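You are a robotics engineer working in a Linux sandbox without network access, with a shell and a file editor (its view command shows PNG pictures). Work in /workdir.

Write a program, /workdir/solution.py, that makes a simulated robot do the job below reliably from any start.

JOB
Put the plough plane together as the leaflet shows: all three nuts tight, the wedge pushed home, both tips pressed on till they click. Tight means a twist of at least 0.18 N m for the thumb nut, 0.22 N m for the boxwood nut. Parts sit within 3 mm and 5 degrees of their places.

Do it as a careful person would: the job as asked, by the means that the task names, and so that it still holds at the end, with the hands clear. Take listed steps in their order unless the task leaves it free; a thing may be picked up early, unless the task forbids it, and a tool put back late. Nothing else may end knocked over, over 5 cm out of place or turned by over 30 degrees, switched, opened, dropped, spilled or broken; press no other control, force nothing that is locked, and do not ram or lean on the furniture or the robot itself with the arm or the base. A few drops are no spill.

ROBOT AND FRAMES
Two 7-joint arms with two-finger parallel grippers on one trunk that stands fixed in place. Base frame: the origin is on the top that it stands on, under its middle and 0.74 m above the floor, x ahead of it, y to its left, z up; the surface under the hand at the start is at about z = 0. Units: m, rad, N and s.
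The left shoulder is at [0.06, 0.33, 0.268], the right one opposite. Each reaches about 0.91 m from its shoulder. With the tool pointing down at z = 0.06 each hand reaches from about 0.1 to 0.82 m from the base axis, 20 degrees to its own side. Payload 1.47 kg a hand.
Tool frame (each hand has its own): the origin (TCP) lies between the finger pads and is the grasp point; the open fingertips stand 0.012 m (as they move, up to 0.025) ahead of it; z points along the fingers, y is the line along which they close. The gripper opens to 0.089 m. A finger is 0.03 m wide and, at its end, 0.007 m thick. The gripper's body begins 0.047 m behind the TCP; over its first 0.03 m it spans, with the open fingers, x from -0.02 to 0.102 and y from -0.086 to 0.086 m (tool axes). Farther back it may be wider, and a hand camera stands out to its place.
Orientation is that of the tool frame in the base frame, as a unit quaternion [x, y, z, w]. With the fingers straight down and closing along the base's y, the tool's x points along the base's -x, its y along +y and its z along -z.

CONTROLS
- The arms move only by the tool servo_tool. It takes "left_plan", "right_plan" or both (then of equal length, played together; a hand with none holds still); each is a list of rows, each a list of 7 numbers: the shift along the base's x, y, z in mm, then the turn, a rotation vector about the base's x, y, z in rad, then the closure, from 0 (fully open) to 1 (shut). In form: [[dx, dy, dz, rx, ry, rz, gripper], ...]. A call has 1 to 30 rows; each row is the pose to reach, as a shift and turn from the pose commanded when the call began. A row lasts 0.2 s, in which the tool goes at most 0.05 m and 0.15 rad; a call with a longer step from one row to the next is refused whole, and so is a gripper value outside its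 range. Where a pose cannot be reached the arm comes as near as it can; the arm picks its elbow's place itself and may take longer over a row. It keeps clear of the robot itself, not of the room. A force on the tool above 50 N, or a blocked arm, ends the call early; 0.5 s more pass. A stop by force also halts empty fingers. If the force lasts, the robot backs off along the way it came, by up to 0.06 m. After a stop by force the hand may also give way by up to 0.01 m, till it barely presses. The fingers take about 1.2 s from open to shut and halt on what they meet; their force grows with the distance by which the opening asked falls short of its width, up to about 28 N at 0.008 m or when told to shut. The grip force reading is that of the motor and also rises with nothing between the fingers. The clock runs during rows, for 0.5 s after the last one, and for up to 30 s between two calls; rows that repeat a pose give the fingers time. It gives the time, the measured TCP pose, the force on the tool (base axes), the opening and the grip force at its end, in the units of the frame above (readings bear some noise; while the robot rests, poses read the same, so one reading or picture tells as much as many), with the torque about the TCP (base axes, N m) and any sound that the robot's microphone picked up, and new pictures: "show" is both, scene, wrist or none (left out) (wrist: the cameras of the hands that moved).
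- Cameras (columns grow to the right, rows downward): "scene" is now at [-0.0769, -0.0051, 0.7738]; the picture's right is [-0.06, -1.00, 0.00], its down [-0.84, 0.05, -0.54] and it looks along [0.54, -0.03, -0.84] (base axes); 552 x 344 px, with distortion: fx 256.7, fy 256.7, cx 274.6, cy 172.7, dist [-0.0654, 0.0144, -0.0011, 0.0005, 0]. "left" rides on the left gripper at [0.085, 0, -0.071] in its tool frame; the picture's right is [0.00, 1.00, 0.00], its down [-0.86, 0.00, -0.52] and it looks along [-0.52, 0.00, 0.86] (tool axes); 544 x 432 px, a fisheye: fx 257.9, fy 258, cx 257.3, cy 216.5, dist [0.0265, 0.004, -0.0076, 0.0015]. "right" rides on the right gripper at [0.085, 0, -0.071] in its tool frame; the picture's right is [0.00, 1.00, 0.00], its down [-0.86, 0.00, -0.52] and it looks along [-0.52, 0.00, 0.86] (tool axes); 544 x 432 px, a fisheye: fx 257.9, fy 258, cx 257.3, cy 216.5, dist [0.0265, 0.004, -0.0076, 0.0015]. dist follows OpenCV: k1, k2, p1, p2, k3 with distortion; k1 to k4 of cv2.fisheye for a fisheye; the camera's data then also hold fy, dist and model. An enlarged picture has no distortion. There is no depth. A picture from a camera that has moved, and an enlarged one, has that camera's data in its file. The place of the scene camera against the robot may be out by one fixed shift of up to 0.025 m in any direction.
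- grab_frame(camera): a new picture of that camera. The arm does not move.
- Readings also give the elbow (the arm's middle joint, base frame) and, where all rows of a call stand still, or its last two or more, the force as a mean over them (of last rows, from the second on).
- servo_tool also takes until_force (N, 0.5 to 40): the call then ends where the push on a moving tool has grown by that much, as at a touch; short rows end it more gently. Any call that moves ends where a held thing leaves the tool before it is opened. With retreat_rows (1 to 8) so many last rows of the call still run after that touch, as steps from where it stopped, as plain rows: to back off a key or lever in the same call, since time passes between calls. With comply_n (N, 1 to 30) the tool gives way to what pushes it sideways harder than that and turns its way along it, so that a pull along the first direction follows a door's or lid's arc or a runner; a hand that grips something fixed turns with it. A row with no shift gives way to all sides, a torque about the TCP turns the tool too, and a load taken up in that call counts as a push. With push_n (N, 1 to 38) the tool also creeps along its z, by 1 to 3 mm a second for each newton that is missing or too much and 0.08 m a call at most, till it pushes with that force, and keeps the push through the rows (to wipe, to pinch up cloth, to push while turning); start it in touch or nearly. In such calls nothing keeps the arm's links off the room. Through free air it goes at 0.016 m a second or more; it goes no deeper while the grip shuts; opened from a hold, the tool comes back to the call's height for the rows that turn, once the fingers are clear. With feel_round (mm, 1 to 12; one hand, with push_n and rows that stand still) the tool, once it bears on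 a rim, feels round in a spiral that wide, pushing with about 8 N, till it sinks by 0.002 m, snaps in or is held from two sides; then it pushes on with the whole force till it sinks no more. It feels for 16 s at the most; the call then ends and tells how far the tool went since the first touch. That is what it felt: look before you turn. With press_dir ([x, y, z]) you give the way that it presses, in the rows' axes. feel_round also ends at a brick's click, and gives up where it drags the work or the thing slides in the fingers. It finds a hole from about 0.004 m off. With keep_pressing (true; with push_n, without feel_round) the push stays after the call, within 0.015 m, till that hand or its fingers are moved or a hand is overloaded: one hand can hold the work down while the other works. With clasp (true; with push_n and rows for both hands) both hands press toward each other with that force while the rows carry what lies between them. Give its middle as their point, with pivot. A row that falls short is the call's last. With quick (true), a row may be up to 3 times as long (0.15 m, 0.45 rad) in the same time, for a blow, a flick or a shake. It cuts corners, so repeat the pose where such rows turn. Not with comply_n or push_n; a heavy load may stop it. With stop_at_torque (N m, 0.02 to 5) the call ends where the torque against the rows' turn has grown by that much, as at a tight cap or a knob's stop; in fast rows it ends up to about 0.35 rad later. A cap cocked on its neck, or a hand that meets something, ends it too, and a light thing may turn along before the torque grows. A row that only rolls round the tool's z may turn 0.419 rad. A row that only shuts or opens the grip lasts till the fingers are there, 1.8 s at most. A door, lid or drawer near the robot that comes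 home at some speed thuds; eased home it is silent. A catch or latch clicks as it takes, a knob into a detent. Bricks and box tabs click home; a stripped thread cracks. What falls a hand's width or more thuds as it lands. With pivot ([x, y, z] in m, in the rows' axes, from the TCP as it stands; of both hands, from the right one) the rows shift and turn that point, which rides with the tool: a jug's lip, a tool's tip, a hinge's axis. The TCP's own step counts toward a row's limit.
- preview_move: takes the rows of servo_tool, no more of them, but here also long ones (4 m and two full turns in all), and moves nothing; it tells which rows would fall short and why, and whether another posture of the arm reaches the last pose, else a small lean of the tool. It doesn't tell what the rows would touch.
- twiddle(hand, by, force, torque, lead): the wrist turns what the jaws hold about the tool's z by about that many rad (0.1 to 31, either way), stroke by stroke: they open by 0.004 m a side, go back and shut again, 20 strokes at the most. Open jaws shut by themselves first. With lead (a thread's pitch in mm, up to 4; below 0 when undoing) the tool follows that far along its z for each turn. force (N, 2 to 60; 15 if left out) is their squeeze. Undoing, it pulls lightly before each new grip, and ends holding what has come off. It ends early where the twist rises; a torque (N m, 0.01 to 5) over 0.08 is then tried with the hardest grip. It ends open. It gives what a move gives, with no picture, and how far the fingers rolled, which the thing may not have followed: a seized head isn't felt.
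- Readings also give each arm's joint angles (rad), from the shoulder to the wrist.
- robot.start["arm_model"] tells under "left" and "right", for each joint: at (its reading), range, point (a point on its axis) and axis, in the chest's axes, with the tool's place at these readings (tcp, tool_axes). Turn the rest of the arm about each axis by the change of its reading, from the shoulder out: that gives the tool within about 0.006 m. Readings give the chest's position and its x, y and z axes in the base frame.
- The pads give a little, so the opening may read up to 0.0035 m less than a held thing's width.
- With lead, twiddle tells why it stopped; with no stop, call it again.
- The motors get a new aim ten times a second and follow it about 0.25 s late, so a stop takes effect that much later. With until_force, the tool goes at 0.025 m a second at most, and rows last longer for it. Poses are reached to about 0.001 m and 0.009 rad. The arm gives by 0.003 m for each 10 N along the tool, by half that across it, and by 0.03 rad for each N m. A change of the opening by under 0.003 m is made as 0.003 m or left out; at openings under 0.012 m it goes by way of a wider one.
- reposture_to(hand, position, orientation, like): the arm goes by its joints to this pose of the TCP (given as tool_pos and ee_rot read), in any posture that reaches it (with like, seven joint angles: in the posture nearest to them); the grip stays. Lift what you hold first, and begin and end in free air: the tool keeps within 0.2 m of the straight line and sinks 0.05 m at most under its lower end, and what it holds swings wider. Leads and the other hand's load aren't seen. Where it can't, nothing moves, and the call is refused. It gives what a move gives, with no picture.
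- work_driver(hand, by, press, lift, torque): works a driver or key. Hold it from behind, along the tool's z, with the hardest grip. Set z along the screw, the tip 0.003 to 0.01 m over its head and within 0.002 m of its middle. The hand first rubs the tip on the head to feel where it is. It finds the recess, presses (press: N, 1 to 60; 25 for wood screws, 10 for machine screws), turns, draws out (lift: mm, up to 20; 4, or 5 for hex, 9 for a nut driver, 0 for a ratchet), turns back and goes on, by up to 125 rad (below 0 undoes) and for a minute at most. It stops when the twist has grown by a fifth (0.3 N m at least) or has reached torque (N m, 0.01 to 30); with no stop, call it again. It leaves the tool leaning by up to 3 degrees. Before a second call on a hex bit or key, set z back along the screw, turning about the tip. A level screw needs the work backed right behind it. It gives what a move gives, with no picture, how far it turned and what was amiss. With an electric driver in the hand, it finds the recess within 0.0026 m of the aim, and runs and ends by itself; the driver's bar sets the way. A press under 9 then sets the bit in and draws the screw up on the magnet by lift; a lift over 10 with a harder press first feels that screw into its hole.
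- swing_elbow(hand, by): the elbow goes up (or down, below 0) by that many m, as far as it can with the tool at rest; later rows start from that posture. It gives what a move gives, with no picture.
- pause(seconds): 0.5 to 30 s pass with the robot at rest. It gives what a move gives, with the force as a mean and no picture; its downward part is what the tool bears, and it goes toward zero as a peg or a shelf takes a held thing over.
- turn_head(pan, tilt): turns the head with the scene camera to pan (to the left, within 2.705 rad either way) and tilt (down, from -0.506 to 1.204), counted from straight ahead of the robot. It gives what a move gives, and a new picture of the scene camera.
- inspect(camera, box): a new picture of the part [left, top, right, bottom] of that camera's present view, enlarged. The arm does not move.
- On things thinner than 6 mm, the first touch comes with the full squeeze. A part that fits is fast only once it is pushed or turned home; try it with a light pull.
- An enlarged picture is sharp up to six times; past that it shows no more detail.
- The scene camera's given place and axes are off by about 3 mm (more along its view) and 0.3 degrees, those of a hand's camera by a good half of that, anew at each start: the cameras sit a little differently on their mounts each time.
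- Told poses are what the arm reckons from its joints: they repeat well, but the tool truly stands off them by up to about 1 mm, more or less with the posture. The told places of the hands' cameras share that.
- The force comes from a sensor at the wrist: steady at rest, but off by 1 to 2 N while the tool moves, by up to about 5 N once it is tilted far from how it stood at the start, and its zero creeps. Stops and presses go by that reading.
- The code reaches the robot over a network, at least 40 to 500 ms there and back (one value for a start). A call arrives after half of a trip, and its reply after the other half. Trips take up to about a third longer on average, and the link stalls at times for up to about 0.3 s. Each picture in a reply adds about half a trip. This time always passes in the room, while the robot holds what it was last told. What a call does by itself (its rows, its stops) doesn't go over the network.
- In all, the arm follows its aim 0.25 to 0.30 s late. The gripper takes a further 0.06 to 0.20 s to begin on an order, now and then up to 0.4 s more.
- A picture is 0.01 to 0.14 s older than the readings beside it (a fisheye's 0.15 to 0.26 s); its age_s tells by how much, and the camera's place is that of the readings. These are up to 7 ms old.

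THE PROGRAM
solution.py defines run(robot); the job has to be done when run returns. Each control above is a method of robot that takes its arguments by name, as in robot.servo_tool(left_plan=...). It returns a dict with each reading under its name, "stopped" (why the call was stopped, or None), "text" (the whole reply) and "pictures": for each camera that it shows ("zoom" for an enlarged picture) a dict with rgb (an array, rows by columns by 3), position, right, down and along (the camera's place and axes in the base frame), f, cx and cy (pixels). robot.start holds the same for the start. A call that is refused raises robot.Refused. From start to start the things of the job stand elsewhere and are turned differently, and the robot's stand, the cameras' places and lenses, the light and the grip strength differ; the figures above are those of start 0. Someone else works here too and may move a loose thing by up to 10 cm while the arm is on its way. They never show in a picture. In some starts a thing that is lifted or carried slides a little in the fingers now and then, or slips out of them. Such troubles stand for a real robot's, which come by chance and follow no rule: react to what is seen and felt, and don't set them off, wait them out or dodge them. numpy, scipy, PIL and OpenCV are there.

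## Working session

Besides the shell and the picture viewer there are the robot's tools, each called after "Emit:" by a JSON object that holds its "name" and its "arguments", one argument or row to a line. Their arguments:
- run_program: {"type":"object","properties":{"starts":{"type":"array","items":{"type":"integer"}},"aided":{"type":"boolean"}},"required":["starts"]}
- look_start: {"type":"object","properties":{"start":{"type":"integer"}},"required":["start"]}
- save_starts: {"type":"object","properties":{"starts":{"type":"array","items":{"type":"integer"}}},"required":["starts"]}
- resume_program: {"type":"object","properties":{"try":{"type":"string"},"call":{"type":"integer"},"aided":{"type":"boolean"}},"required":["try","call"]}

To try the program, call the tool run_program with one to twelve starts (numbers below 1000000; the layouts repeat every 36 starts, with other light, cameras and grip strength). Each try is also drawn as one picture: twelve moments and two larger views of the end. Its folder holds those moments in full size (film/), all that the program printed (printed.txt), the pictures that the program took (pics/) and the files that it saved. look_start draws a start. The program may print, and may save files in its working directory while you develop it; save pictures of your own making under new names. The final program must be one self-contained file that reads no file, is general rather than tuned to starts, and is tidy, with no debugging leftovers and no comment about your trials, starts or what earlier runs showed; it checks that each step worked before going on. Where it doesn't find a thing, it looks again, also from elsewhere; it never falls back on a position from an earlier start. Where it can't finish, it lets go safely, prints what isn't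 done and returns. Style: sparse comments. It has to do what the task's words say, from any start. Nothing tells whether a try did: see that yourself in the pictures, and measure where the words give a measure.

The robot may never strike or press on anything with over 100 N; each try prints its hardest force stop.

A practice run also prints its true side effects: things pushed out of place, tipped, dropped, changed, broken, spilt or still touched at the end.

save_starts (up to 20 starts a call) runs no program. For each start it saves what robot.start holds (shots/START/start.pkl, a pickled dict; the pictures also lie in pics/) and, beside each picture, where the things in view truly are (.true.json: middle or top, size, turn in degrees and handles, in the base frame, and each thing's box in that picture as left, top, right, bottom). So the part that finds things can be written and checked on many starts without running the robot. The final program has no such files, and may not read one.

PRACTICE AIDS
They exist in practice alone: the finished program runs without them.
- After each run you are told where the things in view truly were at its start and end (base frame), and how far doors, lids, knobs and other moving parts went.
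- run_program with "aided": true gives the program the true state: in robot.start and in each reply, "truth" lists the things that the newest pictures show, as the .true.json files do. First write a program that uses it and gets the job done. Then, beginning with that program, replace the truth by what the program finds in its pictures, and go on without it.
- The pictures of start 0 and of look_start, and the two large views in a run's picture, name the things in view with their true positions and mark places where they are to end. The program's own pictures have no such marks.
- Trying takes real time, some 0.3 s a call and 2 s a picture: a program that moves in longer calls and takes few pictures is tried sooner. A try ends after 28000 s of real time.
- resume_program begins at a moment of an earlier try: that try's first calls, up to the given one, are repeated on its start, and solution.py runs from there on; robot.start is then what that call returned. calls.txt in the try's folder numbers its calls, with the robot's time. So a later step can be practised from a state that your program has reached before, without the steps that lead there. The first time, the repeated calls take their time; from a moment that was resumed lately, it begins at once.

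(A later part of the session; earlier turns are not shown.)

```bash
cd /workdir && cat dev/c_rig.py
```

```text
class Room:
    """What stands on and round the table."""

    def __init__(self):
        self.fence = self.rack = self.leaflet = None
        self.parts, self.lost = [], []
        self.surveyed = False

    def shapes(self, *skip):
        fixed = [(FENCE, self.fence), (RACK, self.rack), (LEAFLET, self.leaflet), (MAST, Pose())]
        return [(shape, pose) for shape, pose in fixed if pose is not None and shape not in skip] + [
            (part.kind.shape, part.pose) for part in self.parts if part not in skip]

    def mislaid(self, kind):
        """Whether a part of this kind has gone astray, and so may have fallen over."""
        return any(part.kind is kind for part in self.lost)

    def covers(self):
        """The parts that may lie on top of others, which hardly shows from afar."""
        return [part for part in self.parts if part.kind is STOP and not part.moved]

    def forget(self, part):
        self.parts.remove(part)
        self.lost.append(part)

    def far_things(self, points):
        """Distance to the head's mast, the walls and the leaflet, whose foot the fingers may come closer to."""
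        mast = [drum_distance(points, np.zeros(3), .053, .05), drum_distance(points, np.zeros(3), .046, .09),
                box_distance(points, Pose(), [-.13, -.027, .08], [.076, .027, .105])]
        d = [np.min(mast, 0) + 0.006, rod_distance(points, [0, 0, .1], [-.17, 0, .75], .025), points[..., 0] + 0.28]
        if self.fence is not None:
            d.append(WALL - self.fence.inv()(points)[..., 1])
        if self.leaflet is not None:
            d.append(leaflet_distance(points, self.leaflet, 0.22))
        elif self.fence is not None and not self.surveyed:
            # Till it has been looked for, the leaflet may stand anywhere along the wall, ahead of the arms' feet.
            along_wall = leaflet_distance(points, self.fence * Pose([0, WALL - 0.24, 0]), 0.34)
            d.append(np.maximum(along_wall, ARM_FOOT[0] + 0.1 - points[..., 0]))
        return np.min(d, 0)

    def near_things(self, points, skip=None, table=True):
        """Distance to the table, the jig, the rack and the parts."""
        d = [points[..., 2] + (0 if table else 1)]
        if self.fence is not None:
            d += [box_distance(points, self.fence, low, high) for low, high in FENCE_BOXES]
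            d += [drum_distance(points, self.fence([x, 0, 0]), .008, ARM_TOP) for x in (-ARM_X, ARM_X)]
        if self.rack is not None:
            d += [box_distance(points, self.rack, low, high) for low, high in RACK_BOXES]
            d += [drum_distance(points, self.rack(peg.p * [1, 1, 0]), .0073, .023) for peg in PEGS]
        d += [part.distance(points) for part in self.parts if part is not skip and not part.held]
        return np.min(d, 0)


GIVE = 0.00035
SWERVES = grid([0, -0.015, 0.015], [0, -0.015, 0.015], [0, -0.13, 0.13])


class Rig:
    """The robot, with moves that are checked against the room before they are made."""

    def __init__(self, robot):
        self.robot = robot
        self.state = dict(robot.start)
        chest = np.array(self.state["chest position"])
        self.arms = {h: Arm(self.state["arm_model"][h], chest, side) for h, side in zip(HANDS, (1, -1))}
        self.room = Room()
        self.aim = {h: self.reading(h) for h in HANDS}
        self.closure = {h: 0.0 for h in HANDS}
        self.load = {h: np.zeros((0, 4)) for h in HANDS}
        self.lens = {name: View(picture) for name, picture in self.state["pictures"].items()}
        self.lens_error = {name: np.zeros(3) for name in self.lens}
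        self.least_width = {h: -1.0 for h in HANDS}
        self.clicked, self.refused = False, []
        self.resting = {h: (arm.centres[:4], arm.radii[:4]) for h, arm in self.arms.items()}

    def call(self, name, **arguments):
        try:
            reply = getattr(self.robot, name)(**arguments)
        except self.robot.Refused as refusal:
            raise Failed(f"{name} was refused: {refusal}")
        if "left_tool_pos" in reply:
            self.state = dict(reply)
        self.clicked |= "heard: snap" in reply["text"]
        debug_call(self, name, arguments, reply)  #DBG
        return reply

    def reading(self, h):
        return Pose(self.state[h + "_tool_pos"], Rotation.from_quat(self.state[h + "_ee_rot"]).as_matrix())

    def pose(self, h):
        """Where the tool was last sent, which is steadier than its reading."""
        return self.aim[h]

    def joints(self, h):
        return np.array(self.state[h + "_joint angles"])

    def width(self, h):
        return self.state[h + "_grip_width"]

    def force(self, h):
        return np.array(self.state[h + "_force"])

    def twist(self, h):
        return self.state[h + "_ft_torque"][2]

    def row(self, h, pose, width=None):
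        if width is not None:
            self.closure[h] = float(np.clip(1 - width / OPEN, 0, 1))
        here = self.pose(h)
        return [*map(float, (pose.p - here.p) / MM), *map(float, rotvec(pose.m @ here.m.T)), self.closure[h]]

    def servo(self, h, rows, **options):
        here = self.pose(h)
        reply = self.call("servo_tool", **{h + "_plan": rows}, **options)
        way, reading = [here] + [here.turned(row[3:6]).shifted(np.array(row[:3]) * MM) for row in rows], self.reading(h)
        self.aim[h] = reading if reply["stopped"] else way[-1]
        if "on the row" in str(reply["stopped"]):
            self.aim[h] = min((x for a, b in zip(way, way[1:]) for x in steps(a, b, 0.0002)), key=lambda x: norm(x.p - reading.p))
        off, angle = self.aim[h].gap(reading)
        if off > 0.015 or angle > 0.05:
            self.aim[h] = reading
        self.check_hold(h)
        return reply

    def reckon(self, h):
        """Work out where the tool was last sent, from where it is and how hard it is pushed."""
        self.aim[h] = self.reading(h).shifted(-GIVE * self.force(h))

    def feel_round(self, h):
        """Bear down lightly in a spiral till the load sinks, and ease off where it got to."""
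        if not self.servo(h, [self.row(h, self.pose(h))] * 3, push_n=5, feel_round=3)["stopped"]:
            self.reckon(h)
            self.move(h, self.reading(h))

    def check_hold(self, h):
        if self.width(h) < self.least_width[h]:
            raise Failed("the part slipped out of the fingers")

    def follow(self, h, poses, **options):
        while poses:
            here = self.pose(h)
            count = next((i for i, x in enumerate(poses[:30]) if here.gap(x)[1] > 2.8), 30)
            lead = steps(here, poses[0], 0.048, 0.145)
            batch, poses = (lead + poses[1:count])[:30], (lead + poses[1:count])[30:] + poses[count:]
            reply = self.servo(h, [self.row(h, x) for x in batch], **options)
            if reply["stopped"]:
                break
        return reply

    def move(self, h, goal, step=0.04, rest=0, **options):
        return self.follow(h, steps(self.pose(h), goal, step) + [goal] * rest, **options)

    def shift(self, h, by, **options):
        return self.move(h, self.pose(h).shifted(by), **options)

    def grip(self, h, width):
        return self.servo(h, [self.row(h, self.pose(h), width)])

    def view(self, h, picture):
        """A hand camera's picture; its place also tells the tool's place better than the plain reading does."""
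        view, tool = View(picture), self.reading(h)
        tool = self.aim[h] = tool.shifted(view.pose.p - tool(CAMERA.p))
        view.pose = view.pose.shifted(tool.m @ self.lens_error[h])
        view.blockers = [(hand_shape(self.width(h)), tool)]
        return view

    def zoom(self, camera, point, size):
        """An enlarged picture that takes in `size` round a point."""
        lens = self.lens[camera]
        lens.pose = self.pose(camera) * CAMERA if camera in HANDS else lens.told.shifted(self.lens_error[camera])
        frame = vec(*lens.rgb.shape[1::-1])
        half = np.minimum(size / 2 / lens.pixel(point), frame / 2)
        middle = np.clip(lens.project(point), half, frame - half)
        picture = self.call("inspect", camera=camera, box=[int(x) for x in (*(middle - half), *(middle + half))])["pictures"]["zoom"]
        debug_picture(self, camera, picture)  #DBG
        if camera in HANDS:
            return self.view(camera, picture)
        view = View(picture)
        view.pose = view.pose.shifted(self.lens_error[camera])
        return view

    def turn_head(self, pan, tilt):
        self.lens["scene"] = View(self.call("turn_head", pan=pan, tilt=tilt)["pictures"]["scene"])

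    def balls(self, hands=HANDS):
        """The arms and the sockets behind their feet, as far as they may hide something."""
        sockets = [[*self.arms[h].shoulder[:2] - [0.08, 0], 0.05, 0.07] for h in HANDS]
        return np.vstack([sockets, *(np.c_[self.body(h)] for h in hands)])

    def hand_points(self, h, p, m, width=None, laden=True):
        balls = hand_balls(self.width(h) if width is None else width)
        balls = np.vstack([balls, self.load[h]]) if laden else balls
        return np.einsum("nab,kb->nka", m, balls[:, :3]) + p[:, None], balls[:, 3]

    def body(self, h):
        here = self.pose(h)
        points, radii = self.hand_points(h, *stacked([here]))
        return np.vstack([self.arms[h].balls(self.joints(h))[0], points[0]]), np.r_[self.arms[h].radii, radii]

    def clearance(self, h, q, width=None, other=True):
        """Least room to spare for each posture, leaving out the small things that the fingers work among.

        The other arm counts as it stands or, without `other`, as it will when it is parked.
        """
        arm = self.arms[h]
        links = arm.balls(q)
        hand, radii = self.hand_points(h, *arm.forward(q), width)
        points, radii = np.concatenate([links[:, 4:], hand], 1), np.r_[arm.radii[4:], radii]
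        room = [(self.room.far_things(points) - radii).min(1),
                (self.room.near_things(links[:, 7:]) - arm.radii[7:]).min(1)]
        outer = 12
        own = norm(points[:, outer:, None] - links[:, None, :7]) - radii[outer:, None] - arm.radii[:7]
        room.append(own.min((1, 2)))
        centres, sizes = self.body(opposite(h)) if other else self.resting[opposite(h)]
        big = sizes > 0.007
        room.append((norm(points[:, :, None] - centres[big]) - radii[:, None] - sizes[big]).min((1, 2)) - 0.01)
        return np.min(room, 0)

    def way_clearance(self, h, p, m):
        points, radii = self.hand_points(h, p, m)
        return (self.room.near_things(points) - radii).min(1)

    def hand_clearance(self, h, p, m, width, skip=None):
        """Room to spare between the bare hand and what stands on the table, which itself may be grazed."""
        points, radii = self.hand_points(h, p, m, width, False)
        spare = (self.room.near_things(points, skip, False) - radii).min(1)
        return np.where((points[..., 2] - radii).min(1) > -0.0015, spare, -1.0)

    def trace(self, h, q, poses, strict=True):
        """The postures that the servo would pass through; None if it would fall short or, if strict, near a joint's limit."""
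        arm, out = self.arms[h], []
        for x in poses:
            new, miss = arm.solve(q, x.p, x.m[None], steps=12)
            cramped = arm.leeway(new) < min(0, 1.2 * arm.leeway(q))
            if miss[0] > 1e-3 or strict and cramped or np.abs(new - q).max() > 0.6:
                return None
            q = new
            out.append(new[0])
        return np.array(out)

    def safe(self, h, q, margin=0.012):
        if q is None:
            return False
        now = self.clearance(h, self.joints(h))[0]
        return self.clearance(h, q).min() >= min(margin, now - 0.006)

    def climb(self, h, pose, q):
        """For each of some heights, the steps that get hand and load there; they swerve where the arm is cramped."""
        arm, path, out = self.arms[h], [], {}
        points, radii = self.hand_points(h, *stacked([pose]))
        bottom = (points[0, :, 2] - radii).min()
        for height in (.05, .14, .22, .3):
            while bottom < height - 0.005:
                for swerves in (SWERVES[:1], SWERVES):
                    options = [pose.shifted([x, y, 0.02]).turned(UP * turn) for x, y, turn in swerves]
                    postures, miss = arm.solve(np.tile(q, (len(options), 1)), *stacked(options), steps=8)
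                    cost = (6 * np.maximum(0, 0.028 - self.clearance(h, postures)) + 0.3 * np.maximum(0, 0.75 - postures[:, 3])
                            + 20 * miss + 2 * np.maximum(0, 0.03 - arm.leeway(postures)) + norm(swerves * [1, 1, 0.1]))
                    if cost[0] < 0.012:
                        break
                    for share in (0.5, 1):
                        cost[1:] += self.way_clearance(h, *stacked([pose.toward(x, share) for x in options]))[1:] < 0.002
                pose, q, bottom = options[np.argmin(cost)], postures[np.argmin(cost)], bottom + 0.02
                path.append(pose)
            out[height] = list(path) or [pose]
        return out

    def plan(self, h, goal, then=()):
        """Legs that lead clear of everything to the goal, in a posture that also allows the poses in `then`."""
        arm, here, q0 = self.arms[h], self.pose(h), self.joints(h)
        sequel = [x for a, b in zip([goal, *then], then) for x in steps(a, b, 0.03, 0.3)]
        if here.gap(goal)[0] < 0.09 and here.gap(goal)[1] < 0.5 and norm((goal.p - here.p)[:2]) < 0.015:
            path = steps(here, goal)
            if self.safe(h, self.trace(h, q0, path + sequel)):
                return [("servo", path)]
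        starts = {}
        for height, rise in self.climb(h, here, q0).items():
            first = self.trace(h, q0, rise, strict=False)
            if self.safe(h, first):
                starts[height] = rise[-1], hastened(here, rise), first[-1]
        ends = {height: (rise[-1], hastened(rise[-1], rise[-2::-1] + [goal]))
                for height, rise in self.climb(h, goal, arm.postures([goal])[0][0]).items()}
        pairs = sorted(((a, b) for a in starts for b in ends), key=lambda pair: sum(pair) + 0.1 * abs(pair[0] - pair[1]))
        for by_joints in (False, True):
            for a, b in pairs:
                (start, rise, q), (end, fall) = starts[a], ends[b]
                for swivel in (0.0, 0.45, -0.45, 0.9) if by_joints else (0.0,):
                    q1, sound = arm.postures([end], swivel)
                    if not sound[0] or by_joints and any(norm(q1[0] - x) < 0.01 for x in self.refused):
                        continue
                    sweep = np.linspace(q, q1[0], 60)
                    p, m = arm.forward(sweep)
                    t = np.linspace(0, 1, len(p))[:, None]
                    line = start.p + t * (end.p - start.p)
                    if by_joints:
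                        if (self.way_clearance(h, p, m).min() > 0.04 and norm(p - line).max() < 0.19 and self.safe(h, sweep, 0.015)
                                and self.safe(h, self.trace(h, q1, fall + sequel))):
                            return [("servo", rise), ("joints", end, q1[0]), ("servo", fall)]
                        continue
                    for track in (line, p + (1 - t) * (start.p - p[0])):
                        track[:, 2] = np.maximum(track[:, 2], line[:, 2])
                        if self.way_clearance(h, track, m).min() < 0.012:
                            continue
                        path = rise + thinned([Pose(*x) for x in zip(track, m)]) + fall
                        trace = self.trace(h, q0, path + sequel)
                        if self.safe(h, trace) and abs(trace[len(path) - 1, 2]) < 0.9:
                            return [("servo", path)]
        return None

    def reposture(self, h, goal, joints):
        """Go to a pose by the joints; tells whether that went smoothly."""
        try:
            reply = self.call("reposture_to", hand=h, position=goal.p.tolist(), like=joints.tolist(),
                              orientation=Rotation.from_matrix(goal.m).as_quat().tolist())
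        except Failed:
            self.refused.append(joints)
            return False
        self.aim[h] = self.reading(h)
        self.check_hold(h)
        return not reply["stopped"]

    def travel(self, h, goal, then=(), legs=None):
        for attempt in range(4):
            legs = legs if legs and not attempt else self.plan(h, goal, then)
            if legs is None:
                raise Awkward(f"the {h} arm has no clear way")
            for kind, *leg in legs:
                if kind == "joints":
                    if not self.reposture(h, *leg):
                        break
                elif (len(legs) == 1 or self.pose(h).gap(leg[0][-1])[0] > 0.003) and self.follow(h, leg[0])["stopped"]:
                    break
            off, angle = self.reading(h).gap(goal)
            if off < 0.004 and angle < 0.03:
                self.refused = []
                return
            self.reckon(h)
        raise Failed(f"the {h} hand did not arrive")


def opposite(h):
    return HANDS[h == "left"]


def steps(a, b, step=0.045, turn=0.135):
    off, angle = a.gap(b)
    n = int(np.ceil(max(off / step, angle / turn, 1e-6)))
    return [a.toward(b, i / n) for i in range(1, n + 1)]


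def hastened(start, poses):
    """The same path, with short steps in one straight line joined in pairs."""
    out = [start]
    for x, after in zip(poses, poses[1:]):
        if max(out[-1].toward(after, 0.5).gap(x)) > 1e-5 or out[-1].gap(after)[0] > 0.045 or out[-1].gap(after)[1] > 0.14:
            out.append(x)
    return out[1:] + poses[-1:]


def thinned(poses):
    """The same path in even steps that each fit one row."""
    cost = np.cumsum([0] + [max(np.array(a.gap(b)) / (0.044, 0.132)) + 1e-9 for a, b in zip(poses, poses[1:])])
    marks = np.interp(np.linspace(0, cost[-1], int(cost[-1]) + 2)[1:], cost, np.arange(len(poses)))
    return [poses[min(int(t), len(poses) - 2)].toward(poses[min(int(t), len(poses) - 2) + 1], t - min(int(t), len(poses) - 2))
            for t in marks]
```

```bash
cd /workdir && sed -n 1,330p dev/h_job.py
```

```text
# ---------------------------------------------------------------- the hands

class Hands:
    """Parks and moves the two arms, one at a time."""

    def __init__(self, robot):
        self.rig = Rig(robot)
        self.room = self.rig.room
        self.hand = None
        self.parked, self.calibrated = set(), set()
        self.grasp = self.carried = None
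        self.chance = np.random.default_rng(0)

    @property
    def free_hand(self):
        """The hand that is farther from the wall."""
        return min(HANDS, key=lambda h: self.room.fence.inv()(self.rig.arms[h].shoulder)[1])

    def park(self, h):
        if h in self.parked:
            return
        rig, arm = self.rig, self.rig.arms[h]
        bearings = arm.side * vec(0.6, 0.3, 0, 0.9, -0.25, 1.3, 1.7)
        spots = [Pose(arm.shoulder + reach * level(b) + rise * UP, pointing(b))
                 for reach, rise in ((0.33, 0.17), (0.36, 0.09)) for b in bearings]
        costs = rate(rig, h, spots, OPEN) + 0.08 * np.arange(len(spots))
        self.go(h, [(spots[i], ()) for i in np.argsort(costs) if costs[i] < np.inf])
        self.parked.add(h)
        rig.resting[h] = rig.body(h)

    def use(self, h):
        self.park(opposite(h))
        if h not in self.calibrated and h in self.parked:
            self.calibrate(h)
        self.parked.discard(h)
        self.hand = h

    def calibrate(self, h):
        """Find how the hand's camera truly sits, from where it sees the open fingertips."""
        rig = self.rig
        if rig.width(h) < OPEN - 0.002:
            rig.grip(h, OPEN)
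        views = [rig.zoom(h, rig.pose(h)([0, y, 0.003]), 0.06) for y in (-0.047, 0.047)]
        tool = rig.pose(h)
        for view in views:
            view.blockers = []
        axes = tool.m @ CAMERA.m
        seen, support = best_of(fit(views, fingertip_shape(0.0888), tool.shifted(axes[:, 2] * depth), 0.007, rise=0.003, axes=axes)
                                for depth in (0, 0.003, -0.003, 0.006, -0.006))
        log('calib', h, -tool.inv()(seen.p) / MM, support)  #DBG
        if support > 0.75:
            rig.lens_error[h] = -tool.inv()(seen.p)
            self.calibrated.add(h)

    def go(self, h, options):
        """Travel to the first goal to which there is a clear way, and tell which it was."""
        rig, shoulder = self.rig, self.rig.arms[h].shoulder
        bearing = heading(self.room.fence.p - shoulder)
        for via in (None, Pose((shoulder + 0.42 * level(bearing)) * [1, 1, 0] + 0.22 * UP, pointing(bearing))):
            if via is not None and options:
                log('via')  #DBG
                dump(self, 'noway', h=h, options=[((g.p, g.m), [(x.p, x.m) for x in then]) for g, then in options])  #DBG
                rig.travel(h, via)
            for i, (goal, then) in enumerate(options[:8]):
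                legs = rig.plan(h, goal, then)
                if legs:
                    rig.travel(h, goal, then, legs)
                    return i
        raise Awkward(f"the {h} arm has no clear way")

    def look_out(self, point):
        """Pictures of a place from well above it, with the hand that gets there best."""
        rig, options = self.rig, {}
        for h in HANDS:
            poses = [Pose(point * [1, 1, 0] + 0.2 * UP - back * level(a), pointing(a, -lean))
                     for back, lean in ((0, 0), (-0.05, 0.1), (0.15, -0.6)) for a in ROUND[::2]]
            costs = rate(rig, h, poses, OPEN) + 0.02 * np.arange(len(poses)) + (h != self.hand) * 0.3 + (h != self.free_hand) * 0.4
            options[costs.min()] = h, [(poses[i], ()) for i in np.argsort(costs) if costs[i] < np.inf]
        h, goals = options[min(options)]
        self.use(h)
        self.go(h, goals)
        spots = flat(point, heading(rig.pose(h).m[:, 0]))(grid([-.09, .09], [-.1, .1], [0]))
        return [rig.zoom(h, spot, 0.23) for spot in spots]


# ---------------------------------------------------------------- looking

NEEDED = {STOCK: 1, COLLAR: 2, NUT: 2, WASHER: 2, STOP: 1, THUMB: 1, WEDGE: 1, TIP: 2}


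class Eyes(Hands):
    """Keeps the room's picture up to date."""

    def find_fence(self):
        """Find the fence with the head's camera, and set that camera right by those of the hands."""
        rig, room = self.rig, self.room
        seen = next(filter(None, (self.spot_fence(pan) for pan in (None, 0.0, 0.5, -0.5))), None)
        if seen is None:
            raise Failed("the fence is nowhere to be seen")
        room.fence = flat(seen.p * [1, 1, 0], seen.yaw)
        fits = [fit([rig.zoom(h, room.fence.p, 0.36)], FENCE, room.fence, 0.03, 0.02) for h in HANDS]
        log('fence', seen.p, [(x.p, round(s, 2)) for x, s in fits])  #DBG
        places = [pose.p for pose, support in fits if support > 0.55]
        if not places:
            pose, support = fit(self.look_out(room.fence.p), FENCE, room.fence, 0.03, 0.02)
            places = [pose.p if support > 0.4 else room.fence.p]
        room.fence = flat(np.mean(places, 0), seen.yaw)
        rig.lens_error["scene"] = room.fence.p - seen.p

    def spot_fence(self, pan):
        rig = self.rig
        if pan is not None:
            rig.turn_head(pan, 1.0)
        chart = Chart([rig.lens["scene"]], vec(0.45, 0, 0), 0.6, 0.004)
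        for pose in chart.scan(FENCE, turns(80), chart.spots(chart.tint["red"], 0.012), 3, 0.04):
            view = rig.zoom("scene", pose.p, 0.3)
            pose = fit([view], FENCE, pose, 0.012, 0.08)[0]
            pose, support = fit([view], FENCE, pose, 0.004, 0.01, rise=0.015)
            if support > 0.55:
                return pose

    def missing(self):
        counts = {kind: count - sum(p.kind is kind for p in self.room.parts) for kind, count in NEEDED.items()}
        return {kind: count for kind, count in counts.items() if count > 0}

    def survey(self, wide=False):
        """Look the table over with the head's camera, the arms out of the way."""
        rig, room = self.rig, self.room
        for h in (opposite(self.free_hand), self.free_hand):
            self.park(h)
        spots = grid([-.36, -.12, .12, .36], [-.55, -.18, .18, .55] if wide else [-.18, .18], [0])
        spots = flat(room.fence.p, heading(rig.lens["scene"].told.m[:, 2]))(spots)
        views = [rig.zoom("scene", spot, 0.3) for spot in spots if room.far_things(spot + 0.3 * UP) > -0.1]
        balls = rig.balls()
        if room.leaflet is None:
            chart = Chart(views, room.fence([0, 0.25, 0]), 0.75, 0.004, room.shapes(), balls)
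            rests = [flat([0, 0, 0], room.fence.yaw + a) for a in np.arange(-0.3, 0.31, 0.02)]
            pose, support = fixture(chart, LEAFLET, rests, room.fence(grid(np.arange(-.3, .3, .008), np.arange(.12, .32, .008), [0])))
            log('leaflet', pose and pose.p, support)  #DBG
            room.leaflet = pose if support > 0.45 else None
        room.surveyed = True
        if room.rack is None:
            chart = Chart(views, room.fence.p, 0.5, 0.0025, room.shapes(), balls)
            pose, support = fixture(chart, RACK, turns(80, [0.055, 0, 0]), chart.spots(chart.tint["red"] | chart.tint["yellow"], 0.008))
            log('rack', pose and pose.p, support)  #DBG
            room.rack = pose if support > 0.45 else None
        self.notice(views, room.fence.p, 0.75 if wide else 0.55, balls)

    def notice(self, views, middle, half, balls):
        """Add the missing parts that these pictures show."""
        room = self.room
        for peg in (room.rack * peg for peg in PEGS if room.rack is not None):
            if WASHER in self.missing() and all(norm(p.pose.p - peg.p) > 0.01 for p in room.parts):
                pose, support = best_of(fit([v], WASHER.shape, peg, 0.005) for v in views if v.inside(v.project(peg.p), 15))
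                room.parts += [Part(WASHER, pose)] * bool(support > 0.6)
        detect(views, middle, half, self.missing(), room, balls)
        for cover, other in product(room.covers(), room.parts):
            while other is not cover and other.distance(cover.corners).min() < -0.002:
                ray = views[0].pose.p - cover.middle
                cover.pose = cover.pose.shifted(0.001 * ray / ray[2])
        log('noticed', *[f'{p.kind.name} {p.pose.p / MM} {getattr(p, "support", 0):.2f};' for p in room.parts if not p.fitted], 'missing', [k.name for k in self.missing()])  #DBG

    def search(self, near=None, kind=None):
        """Look from one place after another till no part of this kind, or none at all, is missing."""
        rig, room = self.rig, self.room
        away = unit((room.fence.p - rig.lens["scene"].told.p) * [1, 1, 0])
        hidden_places = [room.fence.p + 0.17 * away, vec(0.17, 0, 0)]
        everywhere = room.fence(grid([0, -.28, .28], [.13, -.15], [0]))
        for place in [near] * (near is not None) + ["table", *hidden_places] + ["wide", *everywhere] * (kind is not None):
            if not (kind in self.missing() if kind else self.missing()):
                return
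            try:
                if isinstance(place, str):
                    self.survey(place == "wide")
                else:
                    self.notice(self.look_out(place), place, 0.25, rig.balls([opposite(self.hand)]))
            except Failed as trouble:
                print(f"Could not look there: {trouble}.")

    def lose(self, part, why):
        self.room.forget(part)
        raise Missing(part, why)

    def close_look(self, part):
        """Measure a part that lies under the hand, and its neighbours."""
        rig, room, kind, h = self.rig, self.room, part.kind, self.hand
        view = rig.zoom(h, part.middle, max(0.125, 2 * kind.radius + 0.05))
        pose, support = fit([view], kind.shape, part.pose, 0.011, 0.12 * kind.spins(part.pose), others=room.shapes(part))
        if kind is STOP or room.mislaid(kind):
            pose, support = self.lie_of(part, view, pose)
        log('look', kind.name, (pose.p - part.pose.p) / MM, np.degrees(wrap(pose.yaw - part.pose.yaw)), support, 'tilt', np.degrees(np.arccos(np.clip(pose.m[2, 2], -1, 1))), truth_note(rig, kind, pose))  #DBG
        overlay(view, 'look', [(kind.shape, pose, room.shapes(part))])  #DBG
        if support < 0.45:
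            self.lose(part, "is not where it was")
        part.pose, part.confirmed = pose, support > 0.6
        for other in room.parts:
            if other is not part and not other.fitted and other.distance(part.corners).min() < 0.04:
                pose, support = fit([view], other.kind.shape, other.pose, 0.006, 0.03 * other.kind.spins(other.pose), others=room.shapes(other))
                other.pose = pose if support > 0.55 else other.pose

    def lie_of(self, part, view, pose):
        """The pose of a part that may be propped up on something, or have fallen over, and its support."""
        room, kind, others = self.room, part.kind, self.room.shapes(part)
        cell = {STOCK: 0.0017, TIP: 0.0007}.get(kind, 0.0012)
        chart = Chart([view], part.middle, kind.radius + 0.075, cell, room.shapes(part, RACK, *room.parts))
        spots = part.middle * [1, 1, 0] + grid(*[np.arange(-.036, .037, 2 * cell)] * 2, [0])

        def judged(guess, loose):
            for reach in (0.004, 0.002) if loose else (0.006,):
                guess, support = fit([view], kind.shape, guess, reach, 0.12 * kind.spins(guess), 0.006 * loose, 0.2 * loose, others, whole=0.7)
            support -= 0.7 * borrowed([view], kind.shape, guess, others)
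            contact = min(room.near_things(guess(kind.corners), part, not loose).min(), room.far_things(guess(kind.corners)).min())
            log('   lie', loose, np.degrees(np.arccos(np.clip(guess.m[2, 2], -1, 1))), support, contact / MM)  #DBG
            return guess, support * (-0.005 - 0.002 * loose < contact < 0.02) - 0.06 * loose - 0.03 * Part(kind, guess).fallen

        guesses = [flat(pose(kind.middle) * [1, 1, 0], pose.yaw) * kind.laid(np.eye(3))] + [pose] * part.fallen
        for rests in lies(kind, cell, True) if room.mislaid(kind) else ():
            guesses += chart.scan(kind.shape, rests, spots[norm((spots - part.middle)[:, :2]) < 0.02], 3, 0.004)
        fits = [judged(guess, False) for guess in guesses]
        enough = 0.72 if kind is STOP else 0.6
        if best_of(fits)[1] < enough:
            fits += [judged(guess, True) for guess in [pose, *chart.scan(kind.shape, propped(kind), spots, 5, 0.004)]]
        if best_of(fits)[1] < enough and room.mislaid(kind):
            fits += [judged(guess, True) for guess in chart.rank(kind.shape, askew(kind), spots, 16)]
        return best_of(fits)


# ---------------------------------------------------------------- taking and carrying

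class Carrier(Eyes):
    def take(self, part, choose):
        """Pick the part up with the best of the grasps that `choose` offers."""
        rig = self.rig
        for attempt in range(4):
            options = choose()
            if not options:
                raise Failed(f"no hand can get at the {part.kind.name}")
            h, expected = options[0].hand, part.pose
            options = [g for g in options if g.hand == h]
            self.use(h)
            try:
                grasp = options[self.go(h, [(backed(part.pose * g.tool), [part.pose * g.tool]) for g in options])]
            except Awkward:
                part.balks[h] += 1
                raise
            if abs(rig.width(h) - grasp.width - SLACK) > 0.002:
                rig.grip(h, grasp.width + SLACK)
            if not blind(self.room, part, [part.pose * grasp.tool])[0]:
                self.close_look(part)
            goal = part.pose * grasp.tool
            off, angle = expected.gap(part.pose)
            if off < 0.012 and angle < 0.12 and rate(rig, h, [goal], grasp.width + SLACK, part)[0] < np.inf:
                break
        else:
            raise Failed(f"the {part.kind.name} cannot be made out")
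        reply = rig.follow(h, steps(rig.pose(h), backed(goal, 0.03)) + steps(backed(goal, 0.03), goal, 0.006), until_force=6)
        grounded = reply["stopped"] and rig.pose(h).gap(goal)[0] < 0.0025
        if grounded:
            rig.shift(h, UP * 0.001)
        if grounded or not reply["stopped"]:
            rig.grip(h, 0)
        if not 0.75 * grasp.width - 0.002 < rig.width(h) < grasp.width + 0.003:
            rig.grip(h, max(rig.width(h) + 0.004, grasp.width + SLACK))
            rig.move(h, backed(goal))
            self.lose(part, "was not caught by the fingers")
        self.carried, self.grasp, part.held, part.moved = part, grasp, True, True
        balls = part.kind.balls()
        rig.load[h] = np.c_[grasp.tool.inv()(balls[:, :3]), balls[:, 3]]
        rig.least_width[h] = 0.75 * grasp.width - 0.002

    def let_go(self, slack=SLACK):
        rig, h, part = self.rig, self.hand, self.carried
        part.pose, part.held = rig.pose(h) * self.grasp.tool.inv(), False
        rig.load[h], rig.least_width[h], self.carried = np.zeros((0, 4)), -1.0, None
        rig.grip(h, self.grasp.width + slack)
        return part

    def put_down(self, worth):
        """Set the part down on a free spot; `worth` tells what it would cost to take it up from there."""
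        rig, room, h, grasp, kind = self.rig, self.room, self.hand, self.grasp, self.carried.kind
        lie, margin, slack = (grasp.lie, 0.05, WIDE) if grasp.lie else (Pose(), 0.028, SLACK)
        rest = lie if kind.upset(-lie.m[2]) > 0.5 else Pose()
        lie = lie.shifted(UP * max(0, -underside(lie * grasp.tool, grasp.width + slack)))
        tool = lie * grasp.tool
        origin = rig.pose(h) * tool.inv()

        def aside(pose):
            return pose.shifted(-0.045 * bool(grasp.lie) * pose.m[:, 2] * [1, 1, 0])

        spots = room.fence(grid(np.arange(-.36, .37, .03), np.arange(-.24, .2, .03), [0]))
        spots = spots[norm((spots - origin.p)[:, :2]) > 0.07]
        spots = spots[np.argsort(0.5 * norm(spots - origin.p) + np.abs(norm(spots - rig.arms[self.free_hand].shoulder) - 0.56))]
        found, outline = [], lie(kind.corners[::len(kind.corners) // 40 + 1])
        for spot in spots:
            places = [flat(spot, origin.yaw + turn) for turn in (0, .5, -.5, 1, -1, 1.5, -1.5, 2.2, -2.2, 3)]
            points = np.array([x(outline) for x in places])
            free = (room.near_things(points, table=False).min(1) > margin) & (room.far_things(points).min(1) > margin + 0.022)
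            places = [x for x, ok in zip(places, free) if ok]
            if not places or any(norm(spot - x.p) < 0.05 for _, x in found):
                continue
            costs = rate(rig, h, [x * tool for x in places], grasp.width + slack) + 0.03 * np.arange(len(places))
            found += [(0.4 * costs[i] + worth(Part(kind, places[i] * rest)), places[i]) for i in np.argsort(costs)[:2] if costs[i] < np.inf]
            if len(found) > 15 or any(cost < 0.8 for cost, _ in found):
                break
        places = [x for _, x in sorted(found, key=lambda pair: pair[0])]
        while places:
            goals = [x * tool for x in places]
            place = places.pop(self.go(h, [(x.shifted(0.025 * UP), [x, aside(x), backed(aside(x))]) for x in goals]))
            goal = place * tool
            rig.move(h, goal.shifted(-0.001 * UP), 0.004, until_force=4)
            if (rig.pose(h).p - goal.p)[2] < 0.008:
                part = self.let_go(slack)
                part.pose = place * rest
                if grasp.lie:
                    rig.move(h, aside(rig.pose(h)), 0.008)
                rig.move(h, backed(rig.pose(h)))
                if grasp.lie:
                    room.forget(part)
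                    self.search(place.p, kind)
                return
        raise Failed(f"there is no free spot for the {kind.name}")


# ---------------------------------------------------------------- the job

class Seat:
    """Where a part belongs in the fence's frame, from where it gets there, and how it is begun and finished."""
```

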